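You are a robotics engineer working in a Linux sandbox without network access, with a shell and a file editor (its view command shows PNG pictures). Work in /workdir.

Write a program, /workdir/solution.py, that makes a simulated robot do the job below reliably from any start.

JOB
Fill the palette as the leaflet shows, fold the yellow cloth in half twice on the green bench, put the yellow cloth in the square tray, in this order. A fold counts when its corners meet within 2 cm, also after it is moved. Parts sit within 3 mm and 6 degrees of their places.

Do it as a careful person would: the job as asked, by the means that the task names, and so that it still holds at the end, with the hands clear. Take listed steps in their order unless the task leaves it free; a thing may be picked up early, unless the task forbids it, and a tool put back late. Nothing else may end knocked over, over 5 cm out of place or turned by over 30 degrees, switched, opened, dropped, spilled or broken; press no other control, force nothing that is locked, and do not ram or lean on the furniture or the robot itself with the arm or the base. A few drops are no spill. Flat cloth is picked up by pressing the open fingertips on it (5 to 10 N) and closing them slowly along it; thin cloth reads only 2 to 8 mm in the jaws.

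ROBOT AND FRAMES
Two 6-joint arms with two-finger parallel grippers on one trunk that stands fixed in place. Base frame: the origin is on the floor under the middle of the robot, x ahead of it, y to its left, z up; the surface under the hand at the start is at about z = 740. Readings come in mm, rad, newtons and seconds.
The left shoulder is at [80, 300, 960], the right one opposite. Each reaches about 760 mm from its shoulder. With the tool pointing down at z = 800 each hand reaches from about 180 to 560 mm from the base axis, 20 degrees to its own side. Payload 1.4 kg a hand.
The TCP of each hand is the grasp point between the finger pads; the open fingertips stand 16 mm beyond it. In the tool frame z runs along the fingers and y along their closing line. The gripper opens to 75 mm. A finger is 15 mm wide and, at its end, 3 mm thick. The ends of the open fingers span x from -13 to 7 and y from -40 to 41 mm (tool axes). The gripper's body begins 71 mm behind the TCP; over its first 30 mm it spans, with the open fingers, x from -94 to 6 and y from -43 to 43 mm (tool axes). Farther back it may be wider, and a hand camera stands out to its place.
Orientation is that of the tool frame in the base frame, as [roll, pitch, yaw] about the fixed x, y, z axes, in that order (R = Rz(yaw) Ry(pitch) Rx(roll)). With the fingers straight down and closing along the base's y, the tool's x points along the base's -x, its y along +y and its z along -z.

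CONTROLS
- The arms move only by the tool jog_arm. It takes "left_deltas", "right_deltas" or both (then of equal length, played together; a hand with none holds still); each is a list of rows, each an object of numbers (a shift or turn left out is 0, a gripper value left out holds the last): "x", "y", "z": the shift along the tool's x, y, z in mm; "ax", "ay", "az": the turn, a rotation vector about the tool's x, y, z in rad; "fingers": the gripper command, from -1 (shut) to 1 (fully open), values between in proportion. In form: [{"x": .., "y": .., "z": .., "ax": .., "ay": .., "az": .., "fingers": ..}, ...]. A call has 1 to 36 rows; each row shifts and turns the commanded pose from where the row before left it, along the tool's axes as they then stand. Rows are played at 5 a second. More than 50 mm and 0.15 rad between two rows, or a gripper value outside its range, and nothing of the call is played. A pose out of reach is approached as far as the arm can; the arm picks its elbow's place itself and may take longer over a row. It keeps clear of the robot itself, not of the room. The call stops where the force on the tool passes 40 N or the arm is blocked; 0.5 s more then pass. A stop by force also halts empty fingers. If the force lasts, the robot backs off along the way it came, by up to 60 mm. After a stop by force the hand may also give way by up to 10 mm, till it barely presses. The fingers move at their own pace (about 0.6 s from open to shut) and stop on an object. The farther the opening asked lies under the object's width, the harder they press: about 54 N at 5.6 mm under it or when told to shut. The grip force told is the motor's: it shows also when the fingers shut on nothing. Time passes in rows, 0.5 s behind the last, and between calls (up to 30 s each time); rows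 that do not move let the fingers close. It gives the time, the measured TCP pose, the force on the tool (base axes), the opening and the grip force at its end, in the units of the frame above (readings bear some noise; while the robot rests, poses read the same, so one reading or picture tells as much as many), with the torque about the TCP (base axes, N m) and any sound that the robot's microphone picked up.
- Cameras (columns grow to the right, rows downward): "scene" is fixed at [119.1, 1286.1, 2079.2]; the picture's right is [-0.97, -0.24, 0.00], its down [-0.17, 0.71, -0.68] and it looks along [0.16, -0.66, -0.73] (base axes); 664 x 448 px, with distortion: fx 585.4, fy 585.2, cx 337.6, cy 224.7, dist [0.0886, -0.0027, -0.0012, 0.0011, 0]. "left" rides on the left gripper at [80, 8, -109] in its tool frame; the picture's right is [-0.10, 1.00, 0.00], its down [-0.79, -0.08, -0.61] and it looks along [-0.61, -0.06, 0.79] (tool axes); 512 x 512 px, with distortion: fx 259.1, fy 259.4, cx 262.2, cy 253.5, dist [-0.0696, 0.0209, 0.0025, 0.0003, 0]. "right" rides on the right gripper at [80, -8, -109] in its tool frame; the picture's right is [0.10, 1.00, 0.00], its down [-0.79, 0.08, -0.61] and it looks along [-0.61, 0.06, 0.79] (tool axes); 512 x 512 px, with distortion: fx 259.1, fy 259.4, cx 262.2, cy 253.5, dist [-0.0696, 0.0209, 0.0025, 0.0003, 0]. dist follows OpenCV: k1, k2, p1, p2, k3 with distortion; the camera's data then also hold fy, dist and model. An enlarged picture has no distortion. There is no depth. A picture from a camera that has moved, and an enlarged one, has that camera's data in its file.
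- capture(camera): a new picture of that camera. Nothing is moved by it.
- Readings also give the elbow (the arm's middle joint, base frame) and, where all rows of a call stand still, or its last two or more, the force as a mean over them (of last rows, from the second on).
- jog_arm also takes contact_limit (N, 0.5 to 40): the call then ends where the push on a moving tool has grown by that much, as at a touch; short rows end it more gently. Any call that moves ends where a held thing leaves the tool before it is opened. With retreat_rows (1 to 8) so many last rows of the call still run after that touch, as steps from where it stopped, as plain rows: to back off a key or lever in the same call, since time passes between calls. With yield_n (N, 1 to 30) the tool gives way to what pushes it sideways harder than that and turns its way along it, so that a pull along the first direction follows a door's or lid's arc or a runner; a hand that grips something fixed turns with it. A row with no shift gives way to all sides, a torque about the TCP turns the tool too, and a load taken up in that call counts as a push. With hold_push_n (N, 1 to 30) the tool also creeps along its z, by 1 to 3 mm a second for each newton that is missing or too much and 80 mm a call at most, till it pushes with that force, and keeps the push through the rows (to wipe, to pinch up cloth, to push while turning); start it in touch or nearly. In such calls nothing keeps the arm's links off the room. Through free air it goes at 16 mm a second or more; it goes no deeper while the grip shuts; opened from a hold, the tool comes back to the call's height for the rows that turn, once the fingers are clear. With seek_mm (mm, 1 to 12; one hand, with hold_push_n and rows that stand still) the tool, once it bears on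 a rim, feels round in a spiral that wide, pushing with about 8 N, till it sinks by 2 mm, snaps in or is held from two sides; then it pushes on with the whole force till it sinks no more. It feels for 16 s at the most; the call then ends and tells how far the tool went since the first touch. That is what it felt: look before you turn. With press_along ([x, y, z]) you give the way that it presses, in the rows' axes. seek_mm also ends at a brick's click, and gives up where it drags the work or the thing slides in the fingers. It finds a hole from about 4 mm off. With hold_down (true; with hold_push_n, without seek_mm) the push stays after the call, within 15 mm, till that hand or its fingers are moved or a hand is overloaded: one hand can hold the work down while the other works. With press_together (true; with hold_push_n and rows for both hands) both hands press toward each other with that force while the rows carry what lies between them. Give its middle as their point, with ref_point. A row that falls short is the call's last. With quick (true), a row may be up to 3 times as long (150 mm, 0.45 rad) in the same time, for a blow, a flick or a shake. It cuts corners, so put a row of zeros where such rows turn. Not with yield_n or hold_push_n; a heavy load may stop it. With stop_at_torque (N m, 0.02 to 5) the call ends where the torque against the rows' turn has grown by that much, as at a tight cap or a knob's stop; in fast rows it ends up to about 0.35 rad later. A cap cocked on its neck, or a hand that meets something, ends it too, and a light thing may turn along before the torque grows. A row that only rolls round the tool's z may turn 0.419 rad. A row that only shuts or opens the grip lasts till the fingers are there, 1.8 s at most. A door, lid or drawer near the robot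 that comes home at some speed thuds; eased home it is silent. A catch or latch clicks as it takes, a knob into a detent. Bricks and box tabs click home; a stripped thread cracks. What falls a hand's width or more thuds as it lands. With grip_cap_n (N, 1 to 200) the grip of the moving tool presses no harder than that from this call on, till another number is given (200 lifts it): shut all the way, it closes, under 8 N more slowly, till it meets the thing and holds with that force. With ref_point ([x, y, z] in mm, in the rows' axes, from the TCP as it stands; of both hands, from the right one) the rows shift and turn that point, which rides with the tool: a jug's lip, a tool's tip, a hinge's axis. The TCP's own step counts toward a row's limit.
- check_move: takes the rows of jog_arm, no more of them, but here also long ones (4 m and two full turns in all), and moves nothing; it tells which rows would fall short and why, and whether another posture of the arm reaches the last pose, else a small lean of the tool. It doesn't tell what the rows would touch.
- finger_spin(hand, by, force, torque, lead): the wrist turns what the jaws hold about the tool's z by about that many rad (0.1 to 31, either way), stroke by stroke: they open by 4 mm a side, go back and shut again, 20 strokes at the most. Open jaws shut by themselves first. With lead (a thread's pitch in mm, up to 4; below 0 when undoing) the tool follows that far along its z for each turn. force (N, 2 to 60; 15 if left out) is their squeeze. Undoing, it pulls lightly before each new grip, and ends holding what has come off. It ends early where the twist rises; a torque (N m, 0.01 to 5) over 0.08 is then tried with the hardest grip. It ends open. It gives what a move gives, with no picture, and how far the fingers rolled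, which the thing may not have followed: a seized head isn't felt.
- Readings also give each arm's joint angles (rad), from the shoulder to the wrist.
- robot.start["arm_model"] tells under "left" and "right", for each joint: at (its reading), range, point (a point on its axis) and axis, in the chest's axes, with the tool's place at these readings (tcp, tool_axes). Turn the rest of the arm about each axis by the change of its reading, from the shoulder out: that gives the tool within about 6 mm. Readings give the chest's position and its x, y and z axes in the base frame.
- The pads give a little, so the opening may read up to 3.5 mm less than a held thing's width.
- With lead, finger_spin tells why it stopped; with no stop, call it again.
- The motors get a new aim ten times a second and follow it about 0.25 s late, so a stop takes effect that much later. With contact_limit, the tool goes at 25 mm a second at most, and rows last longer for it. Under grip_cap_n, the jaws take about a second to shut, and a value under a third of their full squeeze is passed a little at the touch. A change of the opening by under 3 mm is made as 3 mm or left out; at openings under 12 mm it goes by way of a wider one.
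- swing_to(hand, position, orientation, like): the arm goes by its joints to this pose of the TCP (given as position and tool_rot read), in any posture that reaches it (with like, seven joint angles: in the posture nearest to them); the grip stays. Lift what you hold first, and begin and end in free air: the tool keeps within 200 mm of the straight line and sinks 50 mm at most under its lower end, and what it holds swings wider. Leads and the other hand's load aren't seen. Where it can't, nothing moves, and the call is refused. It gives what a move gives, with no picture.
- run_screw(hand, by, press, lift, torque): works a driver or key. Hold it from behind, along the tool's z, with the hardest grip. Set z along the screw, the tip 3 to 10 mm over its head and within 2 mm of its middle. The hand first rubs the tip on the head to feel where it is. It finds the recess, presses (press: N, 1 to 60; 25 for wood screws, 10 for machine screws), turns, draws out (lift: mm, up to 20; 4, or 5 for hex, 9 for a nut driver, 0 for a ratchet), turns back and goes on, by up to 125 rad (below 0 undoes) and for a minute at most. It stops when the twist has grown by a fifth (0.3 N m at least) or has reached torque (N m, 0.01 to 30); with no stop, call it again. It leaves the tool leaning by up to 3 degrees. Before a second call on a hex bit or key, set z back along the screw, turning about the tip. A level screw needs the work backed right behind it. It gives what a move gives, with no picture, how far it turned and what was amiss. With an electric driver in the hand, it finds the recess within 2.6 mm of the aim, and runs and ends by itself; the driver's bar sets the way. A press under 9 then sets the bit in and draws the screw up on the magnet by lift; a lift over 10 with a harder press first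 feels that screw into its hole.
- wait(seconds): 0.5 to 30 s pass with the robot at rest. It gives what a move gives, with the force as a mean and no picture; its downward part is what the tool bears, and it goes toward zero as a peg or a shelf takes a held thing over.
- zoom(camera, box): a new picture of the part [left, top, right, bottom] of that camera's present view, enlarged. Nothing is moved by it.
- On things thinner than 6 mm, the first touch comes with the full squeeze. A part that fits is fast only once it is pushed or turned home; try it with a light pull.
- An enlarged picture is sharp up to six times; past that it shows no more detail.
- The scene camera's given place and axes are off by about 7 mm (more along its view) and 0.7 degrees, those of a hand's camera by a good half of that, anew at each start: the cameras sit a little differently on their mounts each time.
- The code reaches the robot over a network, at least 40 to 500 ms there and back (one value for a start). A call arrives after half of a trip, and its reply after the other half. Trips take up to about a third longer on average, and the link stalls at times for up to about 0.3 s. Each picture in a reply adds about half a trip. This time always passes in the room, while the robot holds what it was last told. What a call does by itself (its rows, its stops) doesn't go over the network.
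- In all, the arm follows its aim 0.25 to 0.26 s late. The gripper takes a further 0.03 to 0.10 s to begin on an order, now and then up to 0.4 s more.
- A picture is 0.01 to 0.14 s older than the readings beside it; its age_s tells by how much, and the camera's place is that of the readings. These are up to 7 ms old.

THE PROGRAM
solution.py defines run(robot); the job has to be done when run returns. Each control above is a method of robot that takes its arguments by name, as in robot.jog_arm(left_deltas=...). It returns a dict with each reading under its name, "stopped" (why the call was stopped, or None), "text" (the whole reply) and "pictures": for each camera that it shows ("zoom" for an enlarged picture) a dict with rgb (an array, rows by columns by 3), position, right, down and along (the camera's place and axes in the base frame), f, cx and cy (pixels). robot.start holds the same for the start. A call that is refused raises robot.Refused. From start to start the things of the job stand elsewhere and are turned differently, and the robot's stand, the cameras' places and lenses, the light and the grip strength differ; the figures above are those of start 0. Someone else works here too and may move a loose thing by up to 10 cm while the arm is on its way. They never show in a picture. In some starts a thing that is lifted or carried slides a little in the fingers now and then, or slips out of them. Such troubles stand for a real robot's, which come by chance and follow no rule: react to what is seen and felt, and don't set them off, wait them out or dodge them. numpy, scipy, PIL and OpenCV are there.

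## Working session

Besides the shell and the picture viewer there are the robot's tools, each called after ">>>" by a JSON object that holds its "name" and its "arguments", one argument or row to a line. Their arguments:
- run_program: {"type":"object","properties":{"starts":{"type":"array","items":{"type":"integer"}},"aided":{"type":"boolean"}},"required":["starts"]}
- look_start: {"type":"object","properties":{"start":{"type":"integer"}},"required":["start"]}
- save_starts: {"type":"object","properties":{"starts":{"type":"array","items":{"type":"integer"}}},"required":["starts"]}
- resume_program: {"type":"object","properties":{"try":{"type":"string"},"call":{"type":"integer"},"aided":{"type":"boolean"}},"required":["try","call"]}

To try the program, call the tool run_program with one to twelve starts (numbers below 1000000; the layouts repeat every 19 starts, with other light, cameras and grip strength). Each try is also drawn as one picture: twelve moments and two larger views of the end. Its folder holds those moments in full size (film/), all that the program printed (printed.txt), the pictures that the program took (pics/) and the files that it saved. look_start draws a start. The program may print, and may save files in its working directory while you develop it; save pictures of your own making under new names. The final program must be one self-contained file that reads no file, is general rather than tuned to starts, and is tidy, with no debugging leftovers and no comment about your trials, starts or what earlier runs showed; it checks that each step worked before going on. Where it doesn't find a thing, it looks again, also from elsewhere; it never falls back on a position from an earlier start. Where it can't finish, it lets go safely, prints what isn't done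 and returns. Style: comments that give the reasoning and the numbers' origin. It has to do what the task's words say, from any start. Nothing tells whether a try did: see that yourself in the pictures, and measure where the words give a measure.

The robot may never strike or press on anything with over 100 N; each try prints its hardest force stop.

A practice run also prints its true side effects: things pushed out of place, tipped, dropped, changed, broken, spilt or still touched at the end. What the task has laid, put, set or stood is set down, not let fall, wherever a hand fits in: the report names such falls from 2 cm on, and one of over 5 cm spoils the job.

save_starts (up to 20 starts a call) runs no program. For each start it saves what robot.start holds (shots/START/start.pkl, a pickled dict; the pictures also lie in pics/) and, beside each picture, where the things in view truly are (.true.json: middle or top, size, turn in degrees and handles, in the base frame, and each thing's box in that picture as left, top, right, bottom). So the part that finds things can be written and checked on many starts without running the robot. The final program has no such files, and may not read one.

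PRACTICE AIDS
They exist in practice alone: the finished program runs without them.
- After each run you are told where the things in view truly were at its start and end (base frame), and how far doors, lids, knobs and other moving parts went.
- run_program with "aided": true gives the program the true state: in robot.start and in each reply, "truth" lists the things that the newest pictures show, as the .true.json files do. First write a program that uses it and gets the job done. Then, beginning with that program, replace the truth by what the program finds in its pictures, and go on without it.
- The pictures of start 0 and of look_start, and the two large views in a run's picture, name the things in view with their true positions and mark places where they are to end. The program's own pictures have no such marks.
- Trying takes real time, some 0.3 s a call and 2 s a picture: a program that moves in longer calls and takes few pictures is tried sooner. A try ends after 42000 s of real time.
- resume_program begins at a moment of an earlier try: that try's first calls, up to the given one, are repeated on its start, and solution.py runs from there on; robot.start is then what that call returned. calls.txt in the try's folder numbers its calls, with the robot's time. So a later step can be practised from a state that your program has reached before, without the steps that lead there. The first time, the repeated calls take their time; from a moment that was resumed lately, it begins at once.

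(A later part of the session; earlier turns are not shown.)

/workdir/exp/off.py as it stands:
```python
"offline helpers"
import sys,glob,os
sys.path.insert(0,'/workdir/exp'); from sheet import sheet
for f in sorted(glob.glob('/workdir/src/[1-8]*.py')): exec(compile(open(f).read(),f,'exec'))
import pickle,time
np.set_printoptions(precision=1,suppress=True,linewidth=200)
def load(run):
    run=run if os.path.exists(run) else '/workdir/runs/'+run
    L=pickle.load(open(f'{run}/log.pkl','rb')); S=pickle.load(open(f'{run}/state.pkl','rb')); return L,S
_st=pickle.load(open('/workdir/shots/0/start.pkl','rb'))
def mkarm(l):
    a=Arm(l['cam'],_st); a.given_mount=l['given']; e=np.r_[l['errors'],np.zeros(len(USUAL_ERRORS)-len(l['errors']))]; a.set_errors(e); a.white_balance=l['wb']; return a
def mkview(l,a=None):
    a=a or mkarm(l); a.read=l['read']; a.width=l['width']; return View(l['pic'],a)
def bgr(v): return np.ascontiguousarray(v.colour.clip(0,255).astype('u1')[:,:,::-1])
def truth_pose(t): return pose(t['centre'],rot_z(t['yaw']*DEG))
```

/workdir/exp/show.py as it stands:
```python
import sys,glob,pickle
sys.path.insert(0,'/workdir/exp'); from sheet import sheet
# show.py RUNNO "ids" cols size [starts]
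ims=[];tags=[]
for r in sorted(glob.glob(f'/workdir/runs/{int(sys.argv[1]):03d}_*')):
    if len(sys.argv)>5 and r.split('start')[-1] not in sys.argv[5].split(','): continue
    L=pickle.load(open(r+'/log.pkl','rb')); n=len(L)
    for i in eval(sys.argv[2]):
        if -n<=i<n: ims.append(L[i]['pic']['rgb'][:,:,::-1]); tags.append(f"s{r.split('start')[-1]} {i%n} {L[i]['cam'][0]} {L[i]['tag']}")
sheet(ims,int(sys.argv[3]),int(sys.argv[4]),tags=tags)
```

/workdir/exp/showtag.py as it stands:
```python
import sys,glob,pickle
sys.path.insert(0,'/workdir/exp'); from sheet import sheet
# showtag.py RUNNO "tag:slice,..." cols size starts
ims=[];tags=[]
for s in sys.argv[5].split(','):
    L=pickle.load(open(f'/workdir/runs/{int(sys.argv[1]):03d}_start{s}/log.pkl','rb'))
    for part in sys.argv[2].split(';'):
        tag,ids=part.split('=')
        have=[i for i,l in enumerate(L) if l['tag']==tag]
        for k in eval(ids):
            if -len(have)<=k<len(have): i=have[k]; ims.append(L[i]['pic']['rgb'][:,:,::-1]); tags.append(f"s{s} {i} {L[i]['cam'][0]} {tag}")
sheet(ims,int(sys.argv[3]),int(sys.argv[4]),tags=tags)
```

View /workdir/v/a.png

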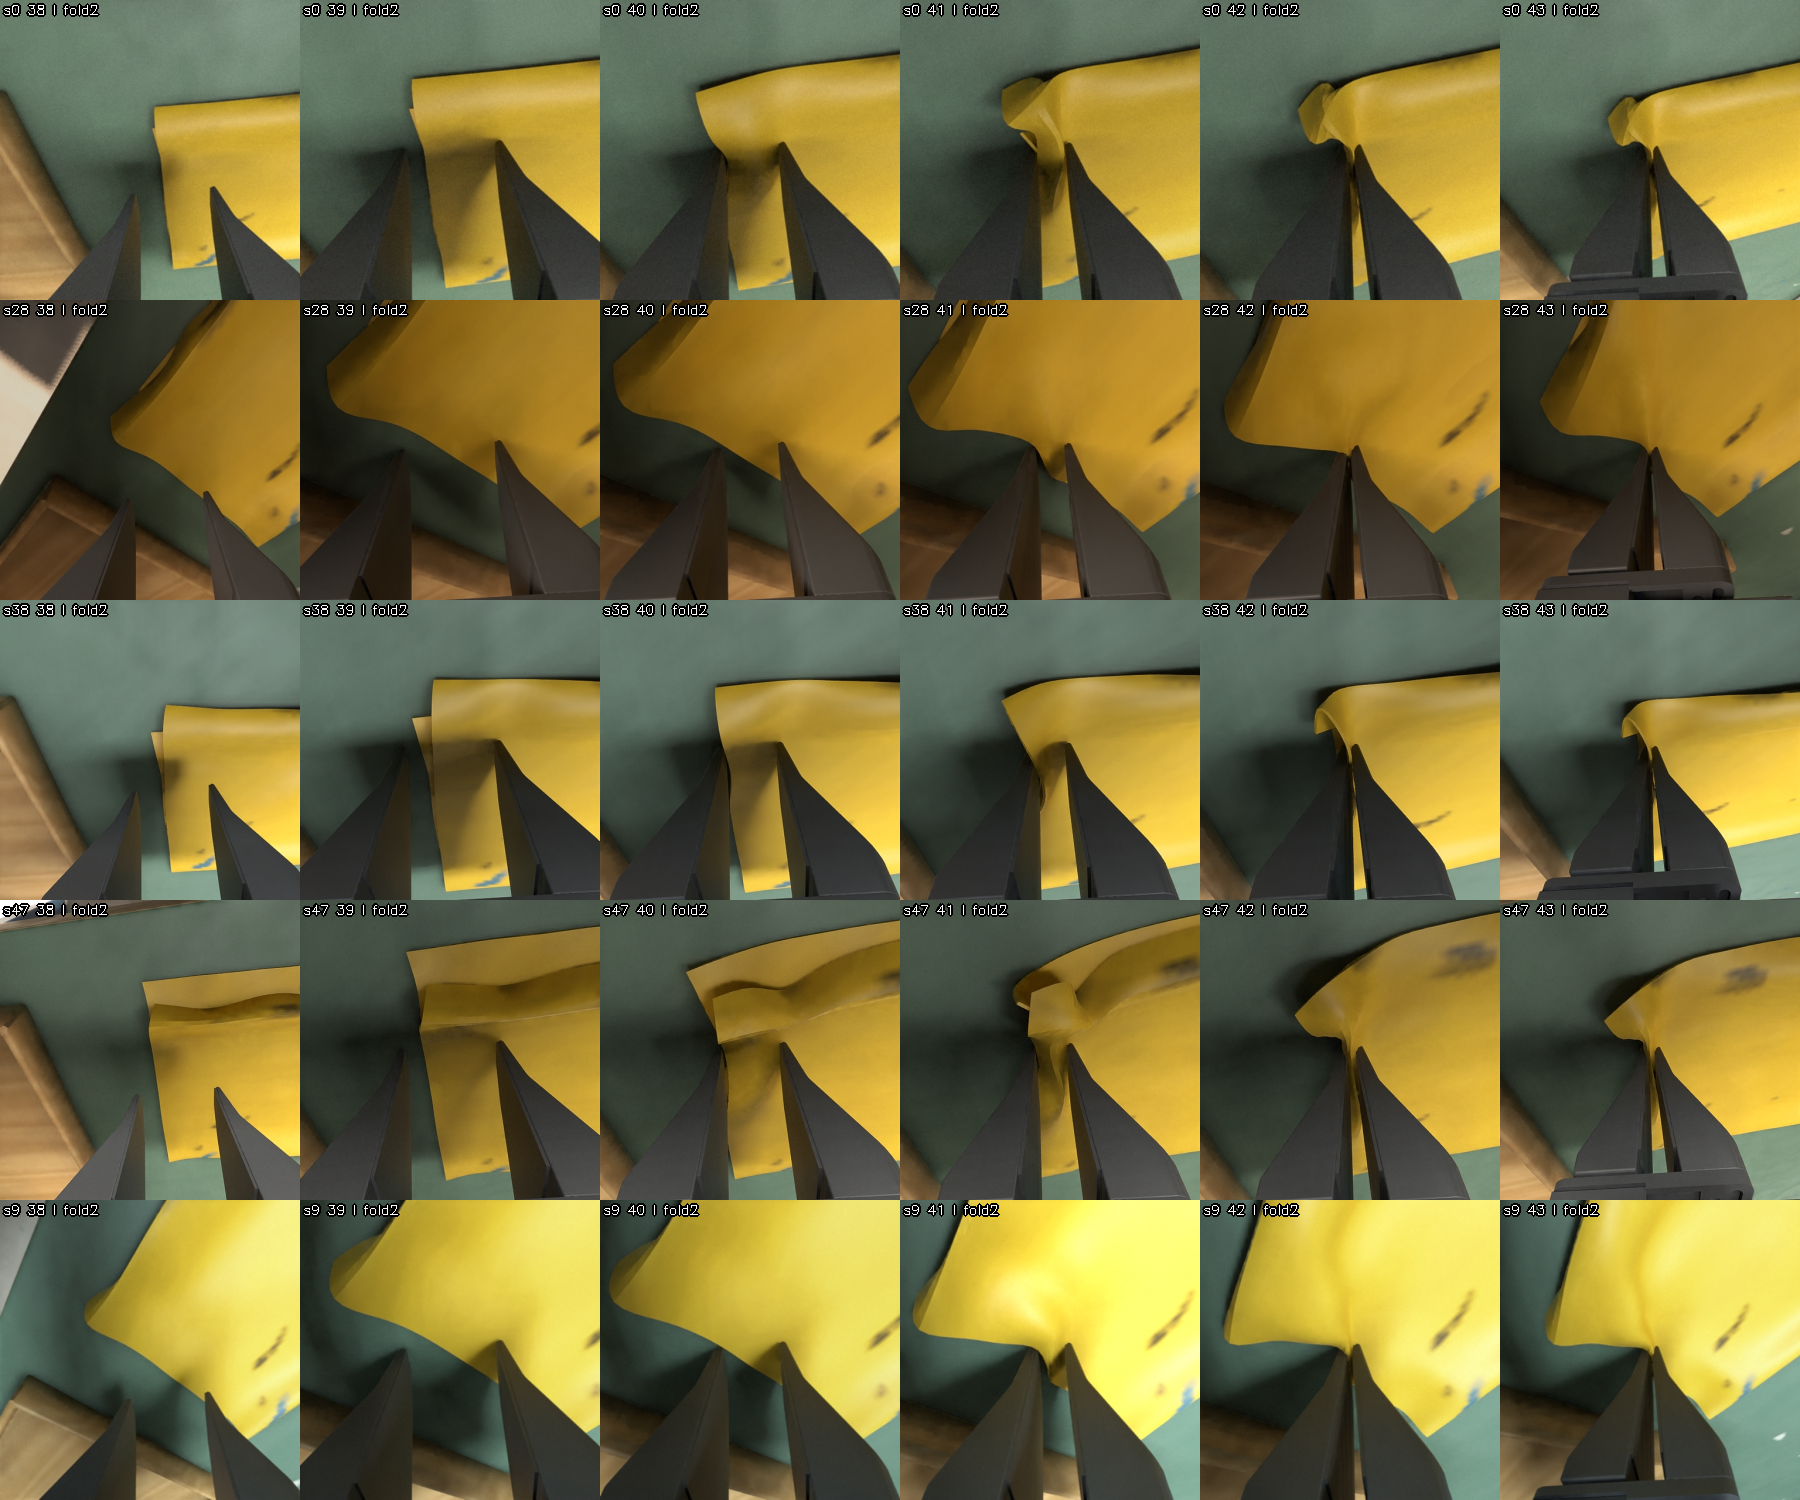

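```bash
cd /workdir; for s in 0 2 6 9 13 19 21 28 4 7; do echo "=== $s"; grep -h -e FOLD1 -e 'rim left' -e PLOUGH -e lifted -e '  up' -e FOLD2 runs/034_start$s/notes.txt | cut -c1-250 | head -7 | grep -v 'rim right'; done
```

```text
=== 0
FOLD1 [[266, 163, 746], [286, -129, 743], [286, -127, 741], [286, 184, 752]] d [  3  30 291 293 311 313] 0.48 759.0
  rim left corner [ 284.7 -129.3  740. ] [ 1.4 11.6  0. ] rim [ 317.  -135.1  740. ] log 34
  PLOUGH 40 slid [5.3 2.4 6.3] w 2.4 lean 0.2 0.04 [[-10, -14, 0], [12, -16, -2], [8, -7, 0], [-4, -13, 0]] held [[59, 268, 32], [25, -25, 13], [29, -14, 13], [32, 290, 34]]
  lifted [[256, 149, 746], [302, -120, 764], [293, -119, 744], [282, 171, 752]] d [ 22  35 271 273 290 292] 0.48 767.0
  PLOUGH 38 slid [-3.8 16.9  1.8] w 2.4 lean 0.3 0.04 [[3, 5, 0], [2, 0, 2], [3, 0, -3], [7, 2, 0]] held [[108, 257, 91], [93, -10, 18], [92, -13, 44], [80, 276, 79]]
  lifted [[259, 154, 746], [304, -119, 766], [296, -119, 741], [289, 173, 752]] d [ 26  36 276 277 292 293] 0.45 768.0
  up [[259, 154, 746], [302, -98, 807], [317, -132, 745], [289, 173, 752]] d [ 36  72 263 277 292 306] 0.44 816.0
=== 2
FOLD1 [[295, 176, 747], [277, -134, 742], [275, -133, 741], [275, 172, 756]] d [  2  22 305 306 310 311] 0.47 769.0
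  rim left corner [ 278.6 -136.8  740. ] [-0.7  6.4  0. ] rim [ 323.9 -140.8  740. ] log 38
  PLOUGH 40 slid [ 7.8 -1.1  8.2] w 2.5 lean 0.3 0.05 [[-7, -21, -2], [13, -20, 0], [9, -14, 0], [-6, -13, -4]] held [[37, 283, 33], [42, -24, 5], [48, -17, 5], [52, 288, 21]]
  lifted [[288, 156, 745], [313, -128, 767], [285, -132, 750], [268, 159, 751]] d [ 21  33 286 288 291 291] 0.44 774.0
  PLOUGH 38 slid [-2.3 13.6  2.3] w 4.2 lean 0.3 0.05 [[7, -2, 0], [0, 0, 0], [0, 0, 0], [8, 0, 0]] held [[70, 268, 84], [84, -6, 16], [105, -11, 41], [89, 275, 86]]
  lifted [[295, 155, 745], [313, -128, 765], [284, -131, 748], [276, 161, 751]] d [ 21  34 284 286 292 292] 0.42 773.0
  up [[294, 155, 745], [312, -106, 808], [292, -141, 760], [275, 160, 751]] d [ 21  63 269 275 296 302] 0.4 815.0
=== 6
FOLD1 [[250, 172, 741], [267, -132, 741], [276, -128, 741], [279, 181, 741]] d [ 10  30 301 304 309 313] 0.52 757.0
  rim left corner [ 268.2 -132.1  740. ] [1.1 8.9 0. ] rim [ 300.4 -136.1  740. ] log 34
  PLOUGH 40 slid [2.4 1.5 6.6] w 2.2 lean 0.1 0.05 [[-8, -16, 0], [4, -2, 2], [6, -6, 0], [-3, -10, 0]] held [[51, 277, 43], [32, -12, 15], [22, -12, 18], [16, 290, 48]]
  lifted [[242, 156, 741], [276, -114, 764], [279, -127, 741], [276, 170, 741]] d [ 27  37 273 285 285 297] 0.52 766.0
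  PLOUGH 38 slid [-1.9 18.  -2.3] w 2.6 lean 0.3 0.05 [[7, 0, 0], [-1, 0, 0], [-1, 0, 0], [7, -1, 0]] held [[115, 261, 101], [120, 0, 29], [111, -17, 46], [82, 273, 92]]
  lifted [[249, 156, 741], [275, -113, 764], [279, -128, 741], [283, 169, 741]] d [ 28  36 271 283 286 297] 0.49 771.0
  up [[249, 156, 741], [267, -87, 792], [307, -133, 741], [283, 169, 741]] d [ 36  79 249 262 295 303] 0.46 822.0
=== 9
FOLD1 [[274, 177, 749], [276, -119, 742], [277, -123, 741], [294, 186, 749]] d [  4  22 296 300 306 310] 0.49 758.0
  rim left corner [ 279.5 -123.5  740. ] [ 1.4 11.6  0. ] rim [ 324.5 -132.   740. ] log 34
  PLOUGH 40 slid [ 6.7 -0.9  7.6] w 2.8 lean 0.2 0.01 [[-17, -24, -5], [17, -23, -1], [7, -10, 2], [-1, -13, 5]] held [[76, 271, 25], [39, -23, 11], [47, -13, 8], [39, 291, 26]]
  lifted [[257, 153, 744], [299, -111, 774], [286, -127, 747], [293, 173, 754]] d [ 34  42 269 282 285 300] 0.48 774.0
  PLOUGH 38 slid [-0.7 13.2  2.5] w 8.4 lean 0.3 0.01 [[1, 1, 1], [0, 0, 0], [2, -1, -3], [1, -1, 0]] held [[128, 258, 100], [109, 2, 19], [111, -19, 47], [96, 278, 83]]
  lifted [[259, 154, 744], [299, -110, 774], [288, -129, 744], [294, 173, 754]] d [ 37  41 269 284 284 302] 0.46 774.0
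  up [[258, 154, 746], [295, -87, 805], [310, -135, 746], [294, 173, 754]] d [ 41  78 251 265 294 309] 0.45 808.0
=== 13
FOLD1 [[253, 201, 742], [263, -101, 741], [280, -106, 744], [280, 207, 741]] d [ 18  28 302 308 308 313] 0.52 756.0
  rim left corner [ 263.7 -102.6  740. ] [-0.4 14.6  0. ] rim [ 308.9 -108.8  740. ] log 50
  PLOUGH 40 slid [2.1 6.8 2.4] w 3.3 lean 0.0 0.03 [[-4, -11, 0], [29, -5, 30], [20, 16, 18], [-5, -12, 0]] held [[54, 277, 50], [20, -13, -14], [11, 0, -3], [28, 281, 51]]
  lifted [[249, 190, 742], [296, -62, 779], [298, -59, 761], [275, 195, 741]] d [ 18  26 254 256 259 261] 0.48 779.0
  PLOUGH 38 slid [-4.6 16.3 -0.2] w 3.3 lean 0.3 0.03 [[5, 1, 2], [0, 1, 0], [0, 0, 0], [6, -1, 0]] held [[102, 264, 94], [91, 21, 9], [82, 20, 26], [75, 266, 88]]
  lifted [[254, 191, 744], [296, -61, 779], [298, -59, 760], [281, 194, 741]] d [ 19  27 254 254 258 258] 0.45 779.0
  up [[254, 191, 744], [283, -37, 821], [295, -37, 805], [281, 194, 741]] d [ 20  27 240 240 242 244] 0.42 830.0
=== 19
FOLD1 [[255, 162, 742], [272, -143, 741], [281, -137, 741], [283, 170, 753]] d [ 11  31 300 305 307 313] 0.51 758.0
  rim left corner [ 273.8 -142.9  740. ] [2.6 8.  0. ] rim [ 319.  -144.3  740. ] log 34
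  PLOUGH 40 slid [4.  1.8 7. ] w 2.2 lean 0.25 0.06 [[-4, -14, 2], [19, -11, 0], [10, -10, 0], [-2, -12, 0]] held [[64, 278, 30], [33, -24, 11], [32, -17, 11], [32, 287, 30]]
  lifted [[251, 148, 744], [295, -129, 770], [292, -137, 749], [281, 157, 753]] d [ 23  33 282 287 288 294] 0.5 770.0
  PLOUGH 38 slid [-2.3 15.6  0.2] w 3.1 lean 0.3 0.06 [[5, 1, 3], [0, 0, 0], [0, 0, -2], [5, -1, 0]] held [[113, 267, 93], [108, -3, 18], [105, -15, 39], [86, 274, 79]]
  lifted [[256, 149, 746], [296, -129, 770], [293, -138, 745], [286, 156, 753]] d [ 27  32 282 286 289 294] 0.47 770.0
  up [[255, 148, 747], [288, -99, 803], [313, -147, 758], [286, 156, 753]] d [ 33  70 255 260 301 304] 0.45 822.0
=== 21
FOLD1 [[259, 168, 744], [280, -135, 741], [273, -126, 741], [277, 181, 744]] d [ 11  22 294 304 307 316] 0.51 757.0
  rim left corner [ 284.4 -138.7  740. ] [6.9 6.7 0. ] rim [ 316.8 -143.7  740. ] log 44
  PLOUGH 40 slid [10.8  5.8  8.3] w 1.8 lean 0.25 0.06 [[-1, -4, 0], [16, 1, 15], [4, -8, 0], [-1, -4, 0]] held [[58, 289, 37], [28, -7, -1], [51, -7, 7], [40, 301, 43]]
  lifted [[258, 164, 744], [298, -99, 772], [274, -122, 741], [276, 177, 744]] d [ 22  45 267 278 286 299] 0.49 772.0
  PLOUGH 38 slid [-2.7 13.3 -0.6] w 4.2 lean 0.3 0.06 [[4, 0, 0], [0, 0, 0], [0, 0, 2], [5, 0, 0]] held [[100, 274, 94], [101, 18, 18], [117, -7, 50], [80, 286, 90]]
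  lifted [[262, 165, 744], [298, -99, 772], [274, -122, 743], [281, 177, 744]] d [ 22  44 268 278 287 299] 0.47 772.0
  up [[262, 165, 744], [295, -72, 809], [289, -133, 746], [281, 177, 744]] d [ 22  88 248 258 299 310] 0.44 814.0
=== 28
FOLD1 [[252, 165, 742], [273, -143, 742], [277, -140, 741], [269, 170, 741]] d [  5  18 306 309 310 313] 0.51 756.0
  rim left corner [ 275.3 -143.2  740. ] [4.4 7.4 0. ] rim [ 320.5 -144.7  740. ] log 34
  PLOUGH 40 slid [4.6 0.  8.6] w 8.6 lean 0.3 0.07 [[-17, -25, -4], [26, -9, 25], [10, -9, 0], [-3, -12, 0]] held [[81, 273, 29], [19, -17, -11], [39, -16, 9], [51, 289, 37]]
  lifted [[235, 140, 738], [298, -109, 775], [289, -140, 745], [266, 158, 741]] d [ 36  44 259 271 285 299] 0.5 775.0
  PLOUGH 38 slid [-0.3 12.2  0.9] w 8.4 lean 0.3 0.07 [[0, -1, 1], [0, 0, 0], [0, 0, 0], [3, -1, 0]] held [[127, 263, 102], [101, 21, 15], [104, -13, 42], [93, 279, 92]]
  lifted [[235, 139, 739], [298, -109, 775], [289, -140, 745], [269, 157, 741]] d [ 39  44 258 270 284 298] 0.48 775.0
  up [[235, 139, 739], [296, -97, 805], [305, -150, 749], [269, 157, 741]] d [ 39  78 253 263 298 309] 0.46 817.0
=== 4
FOLD1 [[270, 113, 768], [261, -189, 741], [279, -192, 741], [274, 120, 741]] d [ 18  28 303 306 309 312] 0.5 768.0
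  rim left corner [ 262.7 -193.7  740. ] [-1.3  2.3  0. ] rim [ 294.7 -200.8  740. ] log 49
  PLOUGH 40 slid [18.2 -2.3  8.8] w 2.5 lean 0.35 -0.75 [[-18, -25, -16], [27, -14, 0], [24, 0, 11], [-2, -24, 0]] held [[232, 160, -61], [19, -27, 12], [12, -7, 6], [229, 178, -44]]
  lifted [[252, 88, 752], [307, -192, 762], [315, -171, 762], [272, 96, 741]] d [ 22  24 267 271 286 291] 0.48 771.0
  PLOUGH 38 slid [-0.5 14.  -3.4] w 4.2 lean 0.3 0.0 [[6, -1, -1], [1, 0, 2], [0, 0, 0], [7, -3, 0]] held [[119, 270, 88], [88, -2, 15], [79, 17, 19], [96, 274, 91]]
  lifted [[258, 87, 751], [308, -192, 764], [315, -171, 761], [279, 93, 741]] d [ 22  24 264 267 284 287] 0.45 771.0
  up [[258, 88, 751], [303, -160, 811], [317, -147, 798], [279, 93, 741]] d [ 23  24 247 250 259 264] 0.41 823.0
=== 7
FOLD1 [[314, 179, 743], [268, -105, 741], [279, -125, 741], [293, 173, 758]] d [ 23  26 280 288 299 306] 0.45 767.0
  rim left corner [ 284. -127.  740.] [12.  7.  0.] rim [ 329.  -129.4  740. ] log 34
  PLOUGH 40 slid [4.2 3.1 6.1] w 2.5 lean 0.1 0.0 [[-2, -13, 0], [33, -26, 0], [28, -10, 0], [-4, -10, 1]] held [[26, 276, 46], [33, -19, 15], [27, -23, 15], [47, 275, 28]]
  lifted [[312, 166, 743], [321, -104, 755], [289, -134, 747], [290, 163, 759]] d [ 27  45 269 270 297 301] 0.45 769.0
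  PLOUGH 38 slid [-3.5 14.9  3.7] w 3.5 lean 0.3 0.0 [[5, -2, 0], [1, 0, 1], [3, -2, -6], [4, -2, 0]] held [[59, 263, 87], [68, 2, 26], [93, -32, 45], [86, 262, 79]]
  lifted [[317, 164, 743], [322, -104, 756], [292, -136, 741], [294, 161, 759]] d [ 28  46 266 268 298 301] 0.41 770.0
  up [[317, 164, 743], [319, -86, 803], [317, -134, 756], [294, 161, 759]] d [ 28  67 252 257 296 298] 0.39 809.0
```

```bash
cd /workdir; for s in 47 0 44; do echo "=== $s"; sed -n '/raised True/,$p' runs/036_start$s/notes.txt | grep -v -e '^     ' -e 'call' | cut -c1-200 | head -19; done; echo; sed -n '/FOLD1/,/raised/p' runs/036_start44/notes.txt | cut -c1-230;  sed -n '/FOLD1/,/raised/p' runs/036_start19/notes.txt | cut -c1-230; python3 exp/show.py 036 "range(45,51)" 6 300 47; cp v/a.png v/b.png;  python3 exp/showtag.py 036 "fold2=[-3,-2,-1];stack=[0,1];fix=[0]" 6 300 0,44,47
```

```text
=== 47
  raised True w 3.9 L1 [283, 168, 741] 2-1 [-12, -8, 0] | L4 [289, -130, 752] 3-4 [-5, -4, 2] d [14, 7] top 760.0 log 43
  lifted L1 [283, 168, 741] 2-1 [-12, -8, 0] | L4 [281, -96, 765] 3-4 [3, -3, 13] d [14, 14] top 778.0 log 44
  rim right corner [ 415.8 -138.3  740. ] [-14.4  -4.4   0. ] rim [ 393.7 -140.1  740. ] log 44
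  PLOUGH 38 slid [-3.1 17.   2. ] w 2.6 lean 0.3 -0.02 [[4, 0, 0], [0, 0, 0], [0, 0, 0], [4, 0, 0]] held [[106, 260, 101], [113, 12, 18], [112, 12, 32], [95, 268, 99]]
  lifted L1 [287, 168, 741] 2-1 [-12, -8, 0] | L4 [281, -96, 765] 3-4 [3, -3, 13] d [14, 14] top 778.0 log 45
   pred [274.  163.4 740.9]
  up L1 [286, 168, 741] 2-1 [-11, -8, 0] | L4 [279, -72, 796] 3-4 [3, -8, 19] d [14, 21] top 830.0 log 45
  close L1 [286, 168, 741] 2 [-12, -9, 0] 3 [1, -72, 78] 4 [-1, -62, 60] max 106 top 836.0 log 47
   lower [274.  163.4 740.9] seen [274.6 159.4 741.5] log 46
   bite [46.7 32.1  0. ] flap [34, 44]
  over L1 [286, 168, 741] 2 [-13, -7, 1] 3 [2, -44, 45] 4 [-1, -37, 26] max 63 top 799.0 log 47
   tips [array([320.5, 121.2, 765.3]), array([396.3, 110.4, 767.3])]
  open L1 [286, 168, 741] 2 [-15, -8, 0] 3 [-5, -8, 26] 4 [-8, -28, 22] max 36 top 796.0 log 48
  free L1 [286, 168, 741] 2 [-18, -10, 0] 3 [-12, -9, 7] 4 [-13, -23, 11] max 29 top 774.0 log 48
FOLD2 L1 [286, 168, 741] 2 [-18, -10, 0] 3 [-12, -9, 7] 4 [-13, -23, 11] max 29 top 774.0 log 50
  pressed L1 [287, 167, 741] 2 [-21, -10, 0] 3 [-14, -14, 3] 4 [-14, -24, 10] max 30 top 763.0 log 50
  closed 30 slid [ 3.  -5.4  2.5] L1 [286, 164, 741] 2 [-21, -10, 1] 3 [-13, -13, 6] 4 [-7, -35, 16] max 39 top 766.0 log 51
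TERRACE L1 [287, 170, 741] 2 [-22, -8, 0] 3 [-14, -8, 5] 4 [-11, -32, 36] max 49 top 789.0 log 52
SEEN L1 [287, 170, 741] 2 [-22, -8, 0] 3 [-15, -8, 4] 4 [-15, -16, 14] max 26 top 766.0 log 58
=== 0
  raised True w 8.0 L1 [281, 157, 751] 2-1 [-30, -15, -3] | L4 [296, -127, 756] 3-4 [-2, -24, -1] d [34, 24] top 767.0 log 49
  lifted L1 [282, 164, 750] 2-1 [-30, -16, 1] | L4 [293, -91, 759] 3-4 [10, 0, 21] d [34, 23] top 780.0 log 50
  rim right corner [ 403.8 -141.2  740. ] [-20.  -7.   0.] rim [ 381.9 -138.6  740. ] log 50
  PLOUGH 38 slid [-5.1 15.8  1.1] w 2.8 lean 0.3 -0.03 [[4, 4, 0], [0, 0, 0], [0, 0, 0], [5, 3, -2]] held [[115, 253, 92], [83, 21, 6], [87, 17, 30], [85, 269, 87]]
  lifted L1 [287, 167, 748] 2-1 [-30, -15, 3] | L4 [292, -91, 759] 3-4 [11, 0, 21] d [34, 24] top 780.0 log 51
   pred [279.4 149.3 742.1]
  up L1 [287, 167, 748] 2-1 [-31, -14, 3] | L4 [294, -81, 799] 3-4 [9, -2, 22] d [34, 24] top 822.0 log 51
  close L1 [287, 167, 748] 2 [-31, -14, 2] 3 [9, -82, 82] 4 [6, -81, 57] max 116 top 830.0 log 53
   lower [279.4 149.3 742.1] seen [258.5 151.5 742.1] log 52
   bite [33.  37.7  0. ] flap [34, 53]
  over L1 [286, 167, 748] 2 [-30, -14, 3] 3 [-10, -44, 51] 4 [-14, -46, 25] max 68 top 799.0 log 53
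   tips [array([289.9, 113.8, 767. ]), array([357.4,  96.3, 767.4])]
  open L1 [285, 168, 745] 2 [-30, -14, 5] 3 [-40, -28, 8] 4 [-20, -43, 20] max 51 top 774.0 log 54
  free L1 [286, 167, 746] 2 [-31, -13, 3] 3 [-44, -28, 8] 4 [-23, -41, 14] max 53 top 767.0 log 54
FOLD2 L1 [286, 167, 746] 2 [-31, -13, 3] 3 [-44, -28, 8] 4 [-23, -41, 14] max 53 top 767.0 log 56
  pressed L1 [291, 166, 753] 2 [-32, -7, 0] 3 [-54, -32, 7] 4 [-27, -41, 0] max 63 top 764.0 log 56
PAT L1 [291, 166, 753] 2 [-28, -4, -8] 3 [-53, -29, 2] 4 [-29, -40, 6] max 60 top 764.0 log 57
  pressed L1 [287, 166, 748] 2 [-14, -4, -7] 3 [-44, -28, 6] 4 [-23, -42, 14] max 52 top 762.0 log 57
  closed 30 slid [ 2.  -9.9  1.6] L1 [291, 166, 752] 2 [-17, 0, -11] 3 [-50, -22, 3] 4 [-13, -73, 22] max 80 top 774.0 log 58
=== 44
  raised True w 2.0 L1 [281, 153, 752] 2-1 [-17, 5, -11] | L4 [300, -147, 750] 3-4 [-6, -6, -1] d [21, 9] top 760.0 log 58
  lifted L1 [279, 150, 752] 2-1 [-15, 6, -11] | L4 [275, -142, 752] 3-4 [24, 9, 15] d [20, 30] top 770.0 log 59
  rim right corner [ 398.1 -154.9  740. ] [-30.2 -17.2   0. ] rim [ 376.  -153.4  740. ] log 59
  PLOUGH 38 slid [-7.5 16.8  0.6] w 2.9 lean 0.3 0.03 [[1, 0, 1], [1, 1, -1], [5, -4, -4], [4, 0, 0]] held [[81, 275, 95], [73, -2, 14], [87, -20, 34], [68, 271, 79]]
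  lifted L1 [283, 150, 752] 2-1 [-18, 7, -10] | L4 [279, -146, 741] 3-4 [21, 15, 25] d [22, 36] top 774.0 log 60
   pred [269.  145.6 747.3]
  up L1 [283, 150, 752] 2-1 [-18, 7, -10] | L4 [302, -146, 776] 3-4 [-7, 32, 33] d [22, 46] top 820.0 log 60
  close L1 [282, 151, 752] 2 [-17, 6, -10] 3 [-6, -70, 47] 4 [63, -134, 13] max 163 top 829.0 log 62
   lower [269.  145.6 747.3] seen [265.8 157.1 747.3] log 61
   bite [44.7 28.1  0. ] flap [12, 28]
  over L1 [278, 154, 749] 2 [-15, 9, -8] 3 [-7, -25, 23] 4 [84, -84, 13] max 137 top 786.0 log 62
   tips [array([312.7, 134.4, 767. ]), array([352.5, 128. , 764.8])]
  open L1 [277, 155, 745] 2 [-1, 8, -4] 3 [-7, 7, 30] 4 [85, -85, 21] max 130 top 777.0 log 63
  free L1 [276, 155, 744] 2 [0, 8, -3] 3 [-8, 20, 18] 4 [86, -83, 21] max 139 top 778.0 log 63
FOLD2 L1 [276, 155, 744] 2 [0, 8, -3] 3 [-8, 20, 18] 4 [86, -83, 21] max 139 top 778.0 log 65

FOLD1 L1 [283, 168, 752] 2-1 [-15, 9, -11] | L4 [280, -134, 743] 3-4 [-4, -1, -2] d [21, 5] top 758.0 log 53
  rim left corner [ 278.9 -141.9  740. ] [6.7 0.9 0. ] rim [ 310.9 -142.4  740. ] log 53
    pressed slid [ 0.8 -0.9  8. ] tilt 2.6 w 39.9 F [-1.8  3.3  6.5] L1 [283, 168, 752] 2-1 [-15, 9, -11] | L4 [280, -134, 744] 3-4 [-3, -1, -3] d [21, 4] top 758.0 log 54
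    shut slid [ 2.  -2.5  8. ] tilt 3.9 w 25.2 F [ 0.2 -3.   8.8] L1 [282, 164, 752] 2-1 [-16, 7, -11] | L4 [278, -141, 744] 3-4 [-4, 0, -3] d [21, 5] top 758.0 log 55
    shut slid [ 4.5 -3.5  7.7] tilt 6.9 w 12.1 F [-1.6  2.1  9.8] L1 [281, 156, 752] 2-1 [-16, 6, -11] | L4 [286, -146, 741] 3-4 [-5, 1, 0] d [20, 5] top 758.0 log 56
    shut slid [ 7.2 -5.8  8.3] tilt 9.8 w 2.0 F [-1.5  2.5  8.8] L1 [281, 153, 752] 2-1 [-17, 5, -11] | L4 [300, -147, 750] 3-4 [-6, -6, -1] d [21, 9] top 760.0 log 57
  PLOUGH 40 slid [ 6.9 -5.9  8.2] w 2.0 lean 0.2 -0.42 [[-4, -19, 0], [18, -18, 8], [20, -13, 7], [-2, -15, 0]] held [[181, 241, 24], [19, -24, 6], [16, -16, 7], [162, 245, 17]]
  raised True w 2.0 L1 [281, 153, 752] 2-1 [-17, 5, -11] | L4 [300, -147, 750] 3-4 [-6, -6, -1] d [21, 9] top 760.0 log 58
FOLD1 L1 [301, 167, 741] 2-1 [-31, 6, 5] | L4 [279, -126, 741] 3-4 [1, 1, 2] d [32, 2] top 761.0 log 39
  rim left corner [ 280.6 -127.4  740. ] [2.6 8.6 0. ] rim [ 312.6 -132.1  740. ] log 39
    pressed slid [ 1.2 -1.4  6.8] tilt 3.9 w 39.2 F [-1.3  2.   7.3] L1 [301, 167, 741] 2-1 [-31, 6, 5] | L4 [279, -126, 741] 3-4 [1, 1, 2] d [32, 2] top 761.0 log 40
    shut slid [ 2.2 -5.9  6.2] tilt 5.1 w 24.6 F [-0.6  1.7  8.1] L1 [301, 164, 741] 2-1 [-33, 4, 5] | L4 [280, -134, 741] 3-4 [1, 1, 2] d [34, 2] top 761.0 log 41
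  call 197 jog_arm None [('left hand out of reach, approached as far as the arm can', "row 5 (row 5: the arm can't take that pose from this posture; short by 0.0 mm and 0.0 rad)")]
    shut slid [ 3.6 -8.4  5.7] tilt 8.6 w 11.2 F [-0.1  0.5  8.6] L1 [298, 158, 741] 2-1 [-35, 1, 4] | L4 [286, -143, 741] 3-4 [0, 1, 2] d [35, 2] top 761.0 log 42
  call 199 jog_arm None [('left hand out of reach, approached as far as the arm can', "row 1 (row 1: the arm can't take that pose from this posture; short by 0.0 mm and 0.017 rad)")]
    shut slid [ 3.9 -8.   6. ] tilt 8.7 w 11.2 F [ 0.7 -0.8  9.2] L1 [298, 158, 741] 2-1 [-35, 1, 4] | L4 [286, -141, 741] 3-4 [0, 0, 2] d [35, 2] top 761.0 log 43
  PLOUGH 40 slid [ 3.5 -8.2  6.3] w 11.2 lean 0.15 0.0 [[-7, -14, -1], [6, -16, 0], [7, -15, 0], [-3, -9, 0]] held [[61, 281, 50], [30, -15, 11], [31, -15, 13], [27, 280, 60]]
  raised False w 2.8 L1 [298, 156, 741] 2-1 [-37, -1, 4] | L4 [282, -129, 741] 3-4 [2, -5, 4] d [37, 7] top 761.0 log 44
```

View /workdir/v/a.png

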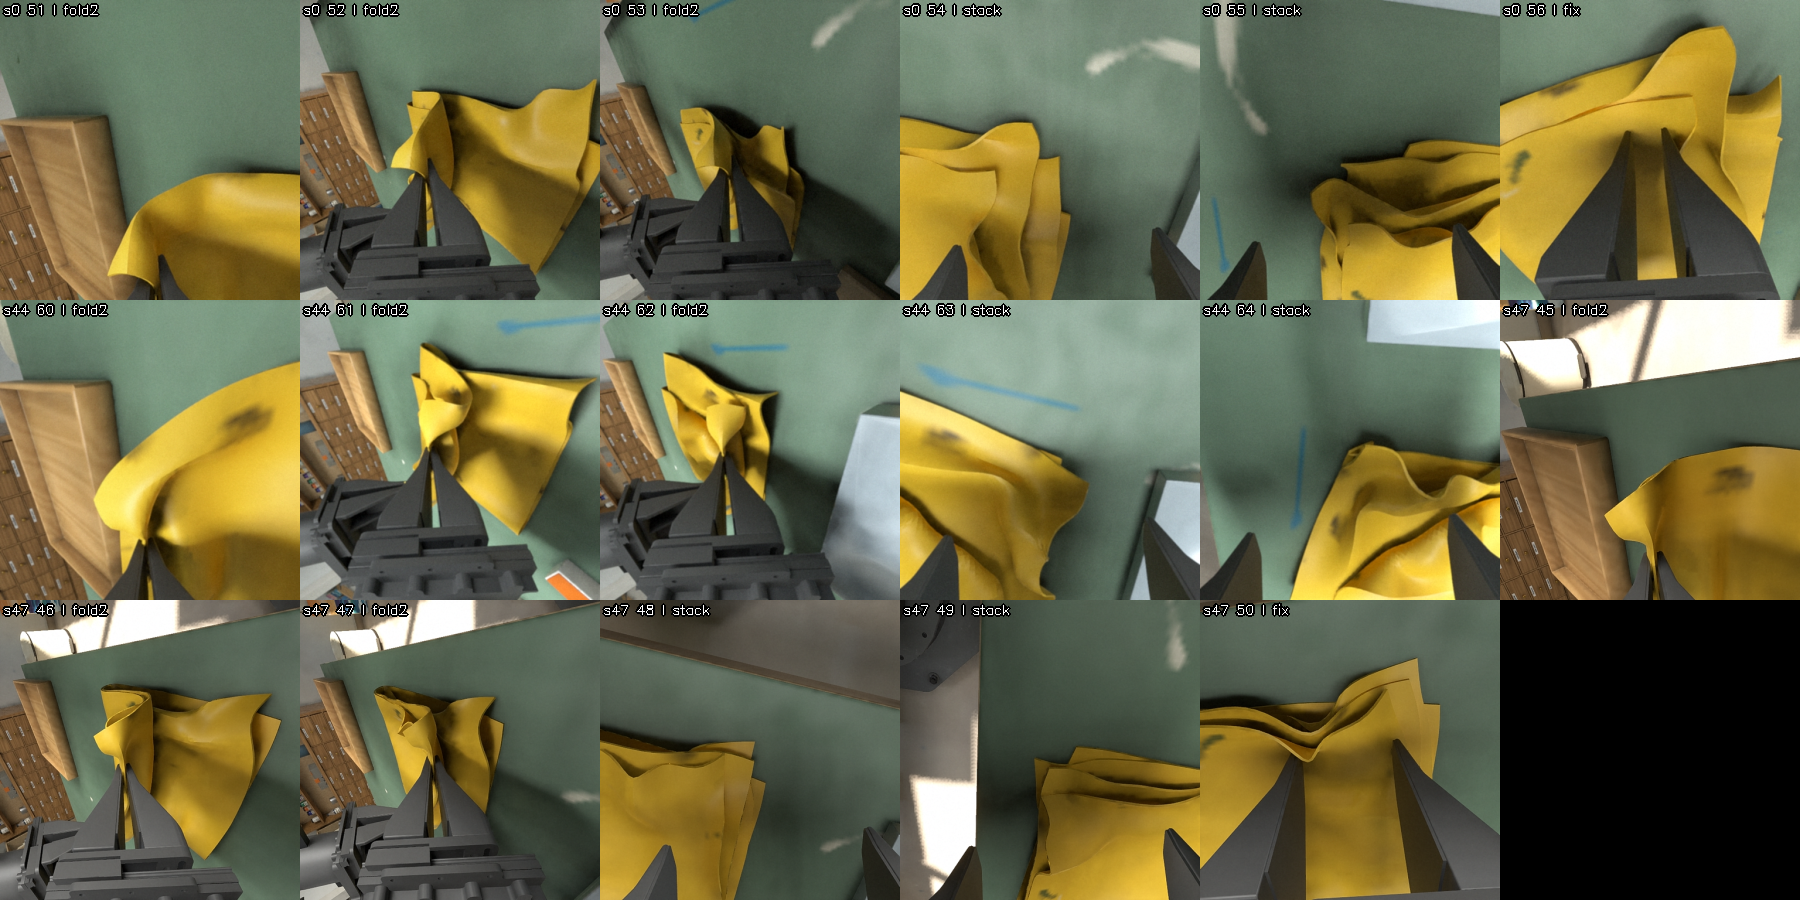

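```bash
cd /workdir; python3 exp/rounds.py 036 2,7,26,6,19 300; for s in 2 7 26; do echo "=== $s"; grep -v -e '^     ' -e 'call' -e '^room' runs/036_start$s/notes.txt | cut -c1-190; done; echo == 6;  sed -n '/round\|NEAR True/,$p' runs/036_start6/notes.txt | grep -v -e '^     ' -e call| cut -c1-200
```

```text
=== 2
cleared 2
SEEN [[369, 46, 741], [443, -25, 741], [477, -25, 741], [461, 190, 741]] d [ 34 103 129 171 216 216] 0.28 801.0
NEAR False
PAIR 1 -1 [(True, 1.5, 3, 3), (False, 0.5, 1, 49)]
  sight right False [397.  -43.2 740. ] [-3.5  5.3  0. ] true [45.  16.2  1. ] log 16
  pinch right slid [8.7 9.8 1.5] w 8.8 8.4 lean 0.28 yaw 61 held [ -1.5 -15.3  19.8]
  sight left True [462.7 192.1 740. ] [-0.3 -2.2  0. ] true [ 0.3 -1.1  1. ] log 17
  pinch left slid [14.5 -4.4  2.7] w 2.3 2.3 lean 0.14 yaw -118 held [ 18.7 -10.   14.5]
  hang [[516, -81, 914], [543, -106, 1048], [573, 7, 952], [526, 162, 1038]] d [112 139 151 183 269 273] 0.21 1091.0
  half 134 154
  laid [[372, -19, 741], [298, -103, 762], [386, -2, 741], [273, 161, 767]] d [ 22 114 136 200 207 265] 0.25 812.0
SEEN [[372, -19, 741], [323, -103, 742], [388, -2, 741], [269, 150, 741]] d [ 23  97 120 193 198 259] 0.3 796.0
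NEAR False
PAIR 0 -1 [(True, 1.3, 3, 11), (False, 1.4, 1, 50)]
  sight right False [ 297.2 -145.9  740. ] [-9.8  8.   0. ] true [25.8 42.9  2. ] log 26
  pinch right slid [-0.1  0.8  0.6] w 4.6 4.6 lean 0.07 yaw 89 held [-26.7  -8.3  18.3]
  sight left True [259.2 155.9 740. ] [-1.4 -7.2  0. ] true [ 9.8 -5.9  1. ] log 27
  pinch left slid [ 6.  -1.2  3.9] w 2.5 2.5 lean 0.0 yaw -110 held [28.3 -7.4 20.2]
  hang [[555, 15, 932], [541, -92, 1059], [571, -5, 985], [529, 168, 1040]] d [ 59 118 167 186 189 261] 0.21 1104.0
  half 145 154
  laid [[362, 14, 741], [298, -89, 775], [360, -16, 741], [277, 166, 769]] d [ 30 102 126 176 202 256] 0.27 832.0
SEEN [[362, 16, 741], [317, -114, 743], [368, -15, 741], [277, 166, 741]] d [ 32 111 138 172 203 283] 0.34 793.0
NEAR False
PAIR 0 1 [(False, 0.4, 0, 63), (False, 1.5, 1, 54)]
  sight left False [386.9  74.  740. ] [-11.5  16.3   0. ] true [-24.9 -58.    1. ] log 36
  pinch left slid [ 9.  -2.8  4.1] w 2.9 2.9 lean 0.0 yaw -152 held [-34.9  56.6  18.9]
  sight right False [ 277.  -149.5  740. ] [2. 5. 0.] true [42.  31.5  4. ] log 37
  pinch right slid [0.8 1.5 1.2] w 9.2 8.8 lean 0.21 yaw 81 held [-11.3 -31.   30.6]
  hang [[335, 7, 802], [366, -118, 1031], [332, 86, 984], [320, 108, 968]] d [ 30 195 198 212 239 263] 0.12 1087.0
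  half 147 154
  laid [[355, 6, 741], [577, -120, 741], [526, 90, 741], [531, 115, 741]] d [ 25 191 207 216 239 255] 0.43 806.0
=== 7
cleared 3
SEEN [[338, 48, 741], [375, -58, 741], [427, -63, 742], [515, 122, 741]] d [ 52 112 142 192 205 228] 0.28 802.0
NEAR False
PAIR 0 1 [(True, 1.5, 3, 4), (False, 0.9, 2, 12)]
  sight right False [415.9 -57.6 740. ] [-6.4  1.4  0. ] true [11.1 -5.4  2. ] log 16
  pinch right slid [7.1 3.9 1.2] w 2.5 2.5 lean 0.63 yaw 58 held [ 2.5 -1.1  6.8]
  sight left True [518.7 123.7 740. ] [-0.2 -4.1  0. ] true [-3.7 -1.7  1. ] log 17
  pinch left slid [ 5.4 -4.9  1.9] w 2.0 2.0 lean 0.07 yaw -63 held [23.1  0.9 16.3]
  hang [[315, 148, 765], [381, -100, 803], [331, -110, 1064], [341, 166, 1043]] d [259 266 277 280 360 395] 0.09 1079.0
  half 129 154
  laid [[270, 160, 741], [348, -71, 741], [562, -106, 780], [556, 165, 755]] d [220 244 272 286 315 397] 0.74 795.0
SEEN [[270, 160, 741], [348, -71, 741], [596, -102, 741], [581, 170, 741]] d [244 250 272 311 335 418] 0.83 764.0
NEAR False
PAIR 0 -1 [(True, 1.5, 0, 3), (True, 1.3, 1, 49)]
  sight left True [270.8 157.5 740. ] [ 1.9 -0.8  0. ] true [-0.8  2.5  1. ] log 22
  pinch left slid [11.1 -3.6  3.7] w 2.5 2.5 lean 0.14 yaw -85 held [22.3 -1.5  5.1]
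  sight right True [301.1 -86.7 740. ] [-8.5 10.2  0. ] true [42.9 16.7  1. ] log 23
  pinch right slid [11.7 10.4  3.9] w 2.0 2.0 lean 0.35 yaw 89 held [ 15.8 -42.3  17.1]
  hang [[281, 150, 1059], [251, -96, 1016], [310, -119, 762], [283, 155, 778]] d [252 262 276 281 347 402] 0.09 1068.0
  half 99 132
  laid [[286, 149, 779], [295, -109, 741], [541, -145, 741], [543, 152, 741]] d [249 260 261 297 360 391] 0.74 787.0
SEEN [[239, 150, 746], [296, -110, 741], [542, -145, 742], [543, 152, 741]] d [248 266 297 304 360 423] 0.85 763.0
NEAR False
PAIR 0 1 [(False, 0.4, 3, 4), (False, 0.9, 2, 14)]
  sight left False [540.4 155.3 740. ] [0.6 0.  0. ] true [ 2.6 -3.3  1. ] log 32
  pinch left slid [ 3.9  1.  -0.1] w 8.5 8.2 lean 0.0 yaw -132 held [ 4.4 -2.7  6.5]
  sight right False [ 554.5 -139.6  740. ] [ 1.3 -0.7  0. ] true [-5.5 -3.4  3. ] log 33
  pinch right slid [ 1.4 -0.7 -3.7] w 2.2 2.0 lean 0.0 yaw 124 held [10.6 -0.2  4.9]
  hang [[325, 165, 772], [315, -128, 810], [329, -127, 1061], [328, 180, 1055]] d [251 283 296 307 394 411] 0.12 1080.0
  half 150 154
  laid [[280, 165, 745], [340, -102, 741], [559, -130, 782], [550, 175, 773]] d [225 272 274 305 349 408] 0.77 802.0
=== 26
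cleared 3
SEEN [[338, 48, 741], [375, -58, 741], [427, -63, 742], [515, 122, 741]] d [ 52 112 142 192 205 228] 0.28 802.0
NEAR False
PAIR 0 1 [(True, 1.5, 3, 3), (False, 0.8, 2, 12)]
  sight right False [415.9 -57.8 740. ] [-6.3  2.4  0. ] true [11.1 -5.2  2. ] log 31
  pinch right slid [2.8 3.6 0.9] w 2.9 2.7 lean 0.63 yaw 58 held [10.6 -1.7 10. ]
  sight left True [518.  123.3 740. ] [-1.2 -3.6  0. ] true [-3.  -1.3  1. ] log 32
  pinch left slid [ 3.6 -3.6  0.7] w 2.1 2.1 lean 0.07 yaw -62 held [22.8 -0.6 16.4]
  hang [[296, 160, 775], [377, -49, 798], [326, -107, 1057], [332, 164, 1049]] d [225 270 271 276 332 390] 0.12 1070.0
  half 123 154
  laid [[275, 178, 741], [331, -69, 741], [554, -104, 781], [556, 162, 761]] d [229 253 267 282 323 399] 0.78 793.0
SEEN [[275, 178, 741], [331, -69, 741], [569, -122, 747], [584, 172, 741]] d [244 253 294 309 349 420] 0.86 767.0
NEAR False
PAIR 0 -1 [(True, 1.4, 0, 3), (True, 1.4, 1, 47)]
  sight left True [276.1 175.7 740. ] [-0.6 -2.8  0. ] true [-1.1  2.3  1. ] log 37
  pinch left slid [12.  -4.2  2.9] w 2.1 2.1 lean 0.14 yaw -91 held [33.3 -0.4 10.8]
  sight right True [284.  -71.7 740. ] [-5.2  5.9  0. ] true [46.   3.7  1. ] log 38
  pinch right slid [14.8  8.6  4. ] w 2.3 2.3 lean 0.35 yaw 85 held [ 24.3 -25.6  12.6]
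  hang [[285, 161, 1052], [283, -96, 1024], [243, -129, 787], [270, 128, 773]] d [243 259 259 281 337 395] 0.1 1069.0
  half 103 131
  laid [[293, 157, 768], [256, -88, 743], [465, -138, 741], [552, 126, 741]] d [215 249 262 278 343 365] 0.72 786.0
SEEN [[250, 156, 743], [257, -98, 741], [465, -138, 741], [552, 126, 741]] d [212 254 278 303 364 370] 0.8 782.0
NEAR False
PAIR 0 1 [(True, 0.8, 3, 6), (False, 0.2, 2, 6)]
  sight right False [ 469.1 -142.6  740. ] [-3.2  3.3  0. ] true [-4.1  4.6  1. ] log 43
  pinch right slid [ 2.6  0.7 -0.5] w 4.4 4.4 lean 0.0 yaw 89 held [10.7  0.8  7.3]
  sight left True [548.3 130.2 740. ] [ 3.8 -7.   0. ] true [ 3.7 -4.2  1. ] log 44
  pinch left slid [ 6.6 -2.3  1.2] w 2.5 2.5 lean 0.21 yaw -92 held [19.5 10.6 13.8]
  hang [[318, 118, 785], [298, -122, 839], [323, -111, 1057], [339, 169, 1052]] d [220 247 273 281 356 363] 0.14 1081.0
  half 128 154
  laid [[313, 126, 743], [393, -140, 741], [556, -109, 780], [569, 165, 774]] d [170 261 274 278 340 354] 0.67 804.0
== 6
NEAR True
PAIR 0 -1 [(True, 1.0, 0, 3), (True, 1.0, 1, 2)]
  sight left True [291.9 175.7 740. ] [-1.8 -2.8  0. ] true [-1.9 -1.7  1. ] log 22
  pinch left slid [ 9.7 -0.1  2.5] w 2.6 2.4 lean 0.0 yaw -85 held [18.2 -0.2  9.3]
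  sight right True [ 321.5 -134.1  740. ] [-3.6  6.6  0. ] true [-4.5  3.1  1. ] log 23
  pinch right slid [10.4  3.1 -1.2] w 2.2 2.2 lean 0.07 yaw 95 held [27.   6.3 13.5]
  hang [[282, 176, 1055], [275, -123, 1048], [250, -130, 769], [287, 175, 768]] d [280 287 299 307 409 420] 0.12 1067.0
  half 133 132
  back L1 [281, 182, 744] 2-1 [149, -3, 111] | L4 [278, -126, 741] 3-4 [151, 5, 108] d [186, 186] top 866.0 log 24
   sight left tip [278.4 181.  741.5] edges [array([278.7, 140.3, 741.5]), array([319.2, 186.4, 741.5])] true [281. 182. 744.] log 24
   sight right tip [ 280.1 -125.8  741.5] edges [array([278.5, -86.6, 741.5]), array([ 320.9, -126.8,  741.5])] true [ 278. -126.  741.] log 25
  near L1 [281, 182, 744] 2-1 [53, -4, 79] | L4 [278, -126, 741] 3-4 [51, 4, 72] d [95, 88] top 832.0 log 26
   sight left tip [280.  180.3 741.5] edges [array([279.7, 139.9, 741.5]), array([320.9, 186.2, 741.5])] true [281. 182. 744.] log 26
   sight right tip [ 279.2 -123.   741.5] edges [array([278.9, -83.1, 741.5]), array([ 319.7, -124.7,  741.5])] true [ 278. -126.  741.] log 27
  over L1 [281, 183, 744] 2-1 [29, -6, 13] | L4 [276, -126, 741] 3-4 [27, 1, 7] d [32, 28] top 766.0 log 28
   tips [array([310.8, 160.8, 751.9]), array([ 308.5, -100.5,  748.1])] corners [array([279.7, 186.3, 740. ]), array([ 278.8, -124.7,  740. ])] floor [743, 739]
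DROPPED L1 [281, 182, 744] 2-1 [62, 1, 4] | L4 [276, -126, 741] 3-4 [65, 0, 15] d [62, 67] top 756.0 log 30
  patting L1 [281, 182, 744] 2-1 [62, 0, 6] | L4 [276, -126, 741] 3-4 [64, 0, 16] d [62, 66] top 757.0 log 32
   tips [array([306.9, 130.7, 744.7]), array([306.8, -69.2, 741.1])] [array([-0.8,  0.3,  7.6]), array([-1.8, -0.7,  2.9])]
SEEN L1 [281, 182, 744] 2-1 [62, 1, 5] | L4 [276, -126, 741] 3-4 [65, 0, 14] d [62, 66] top 755.0 log 38
FOLD1 L1 [281, 182, 744] 2-1 [62, 1, 5] | L4 [276, -126, 741] 3-4 [65, 0, 14] d [62, 66] top 755.0 log 38
```

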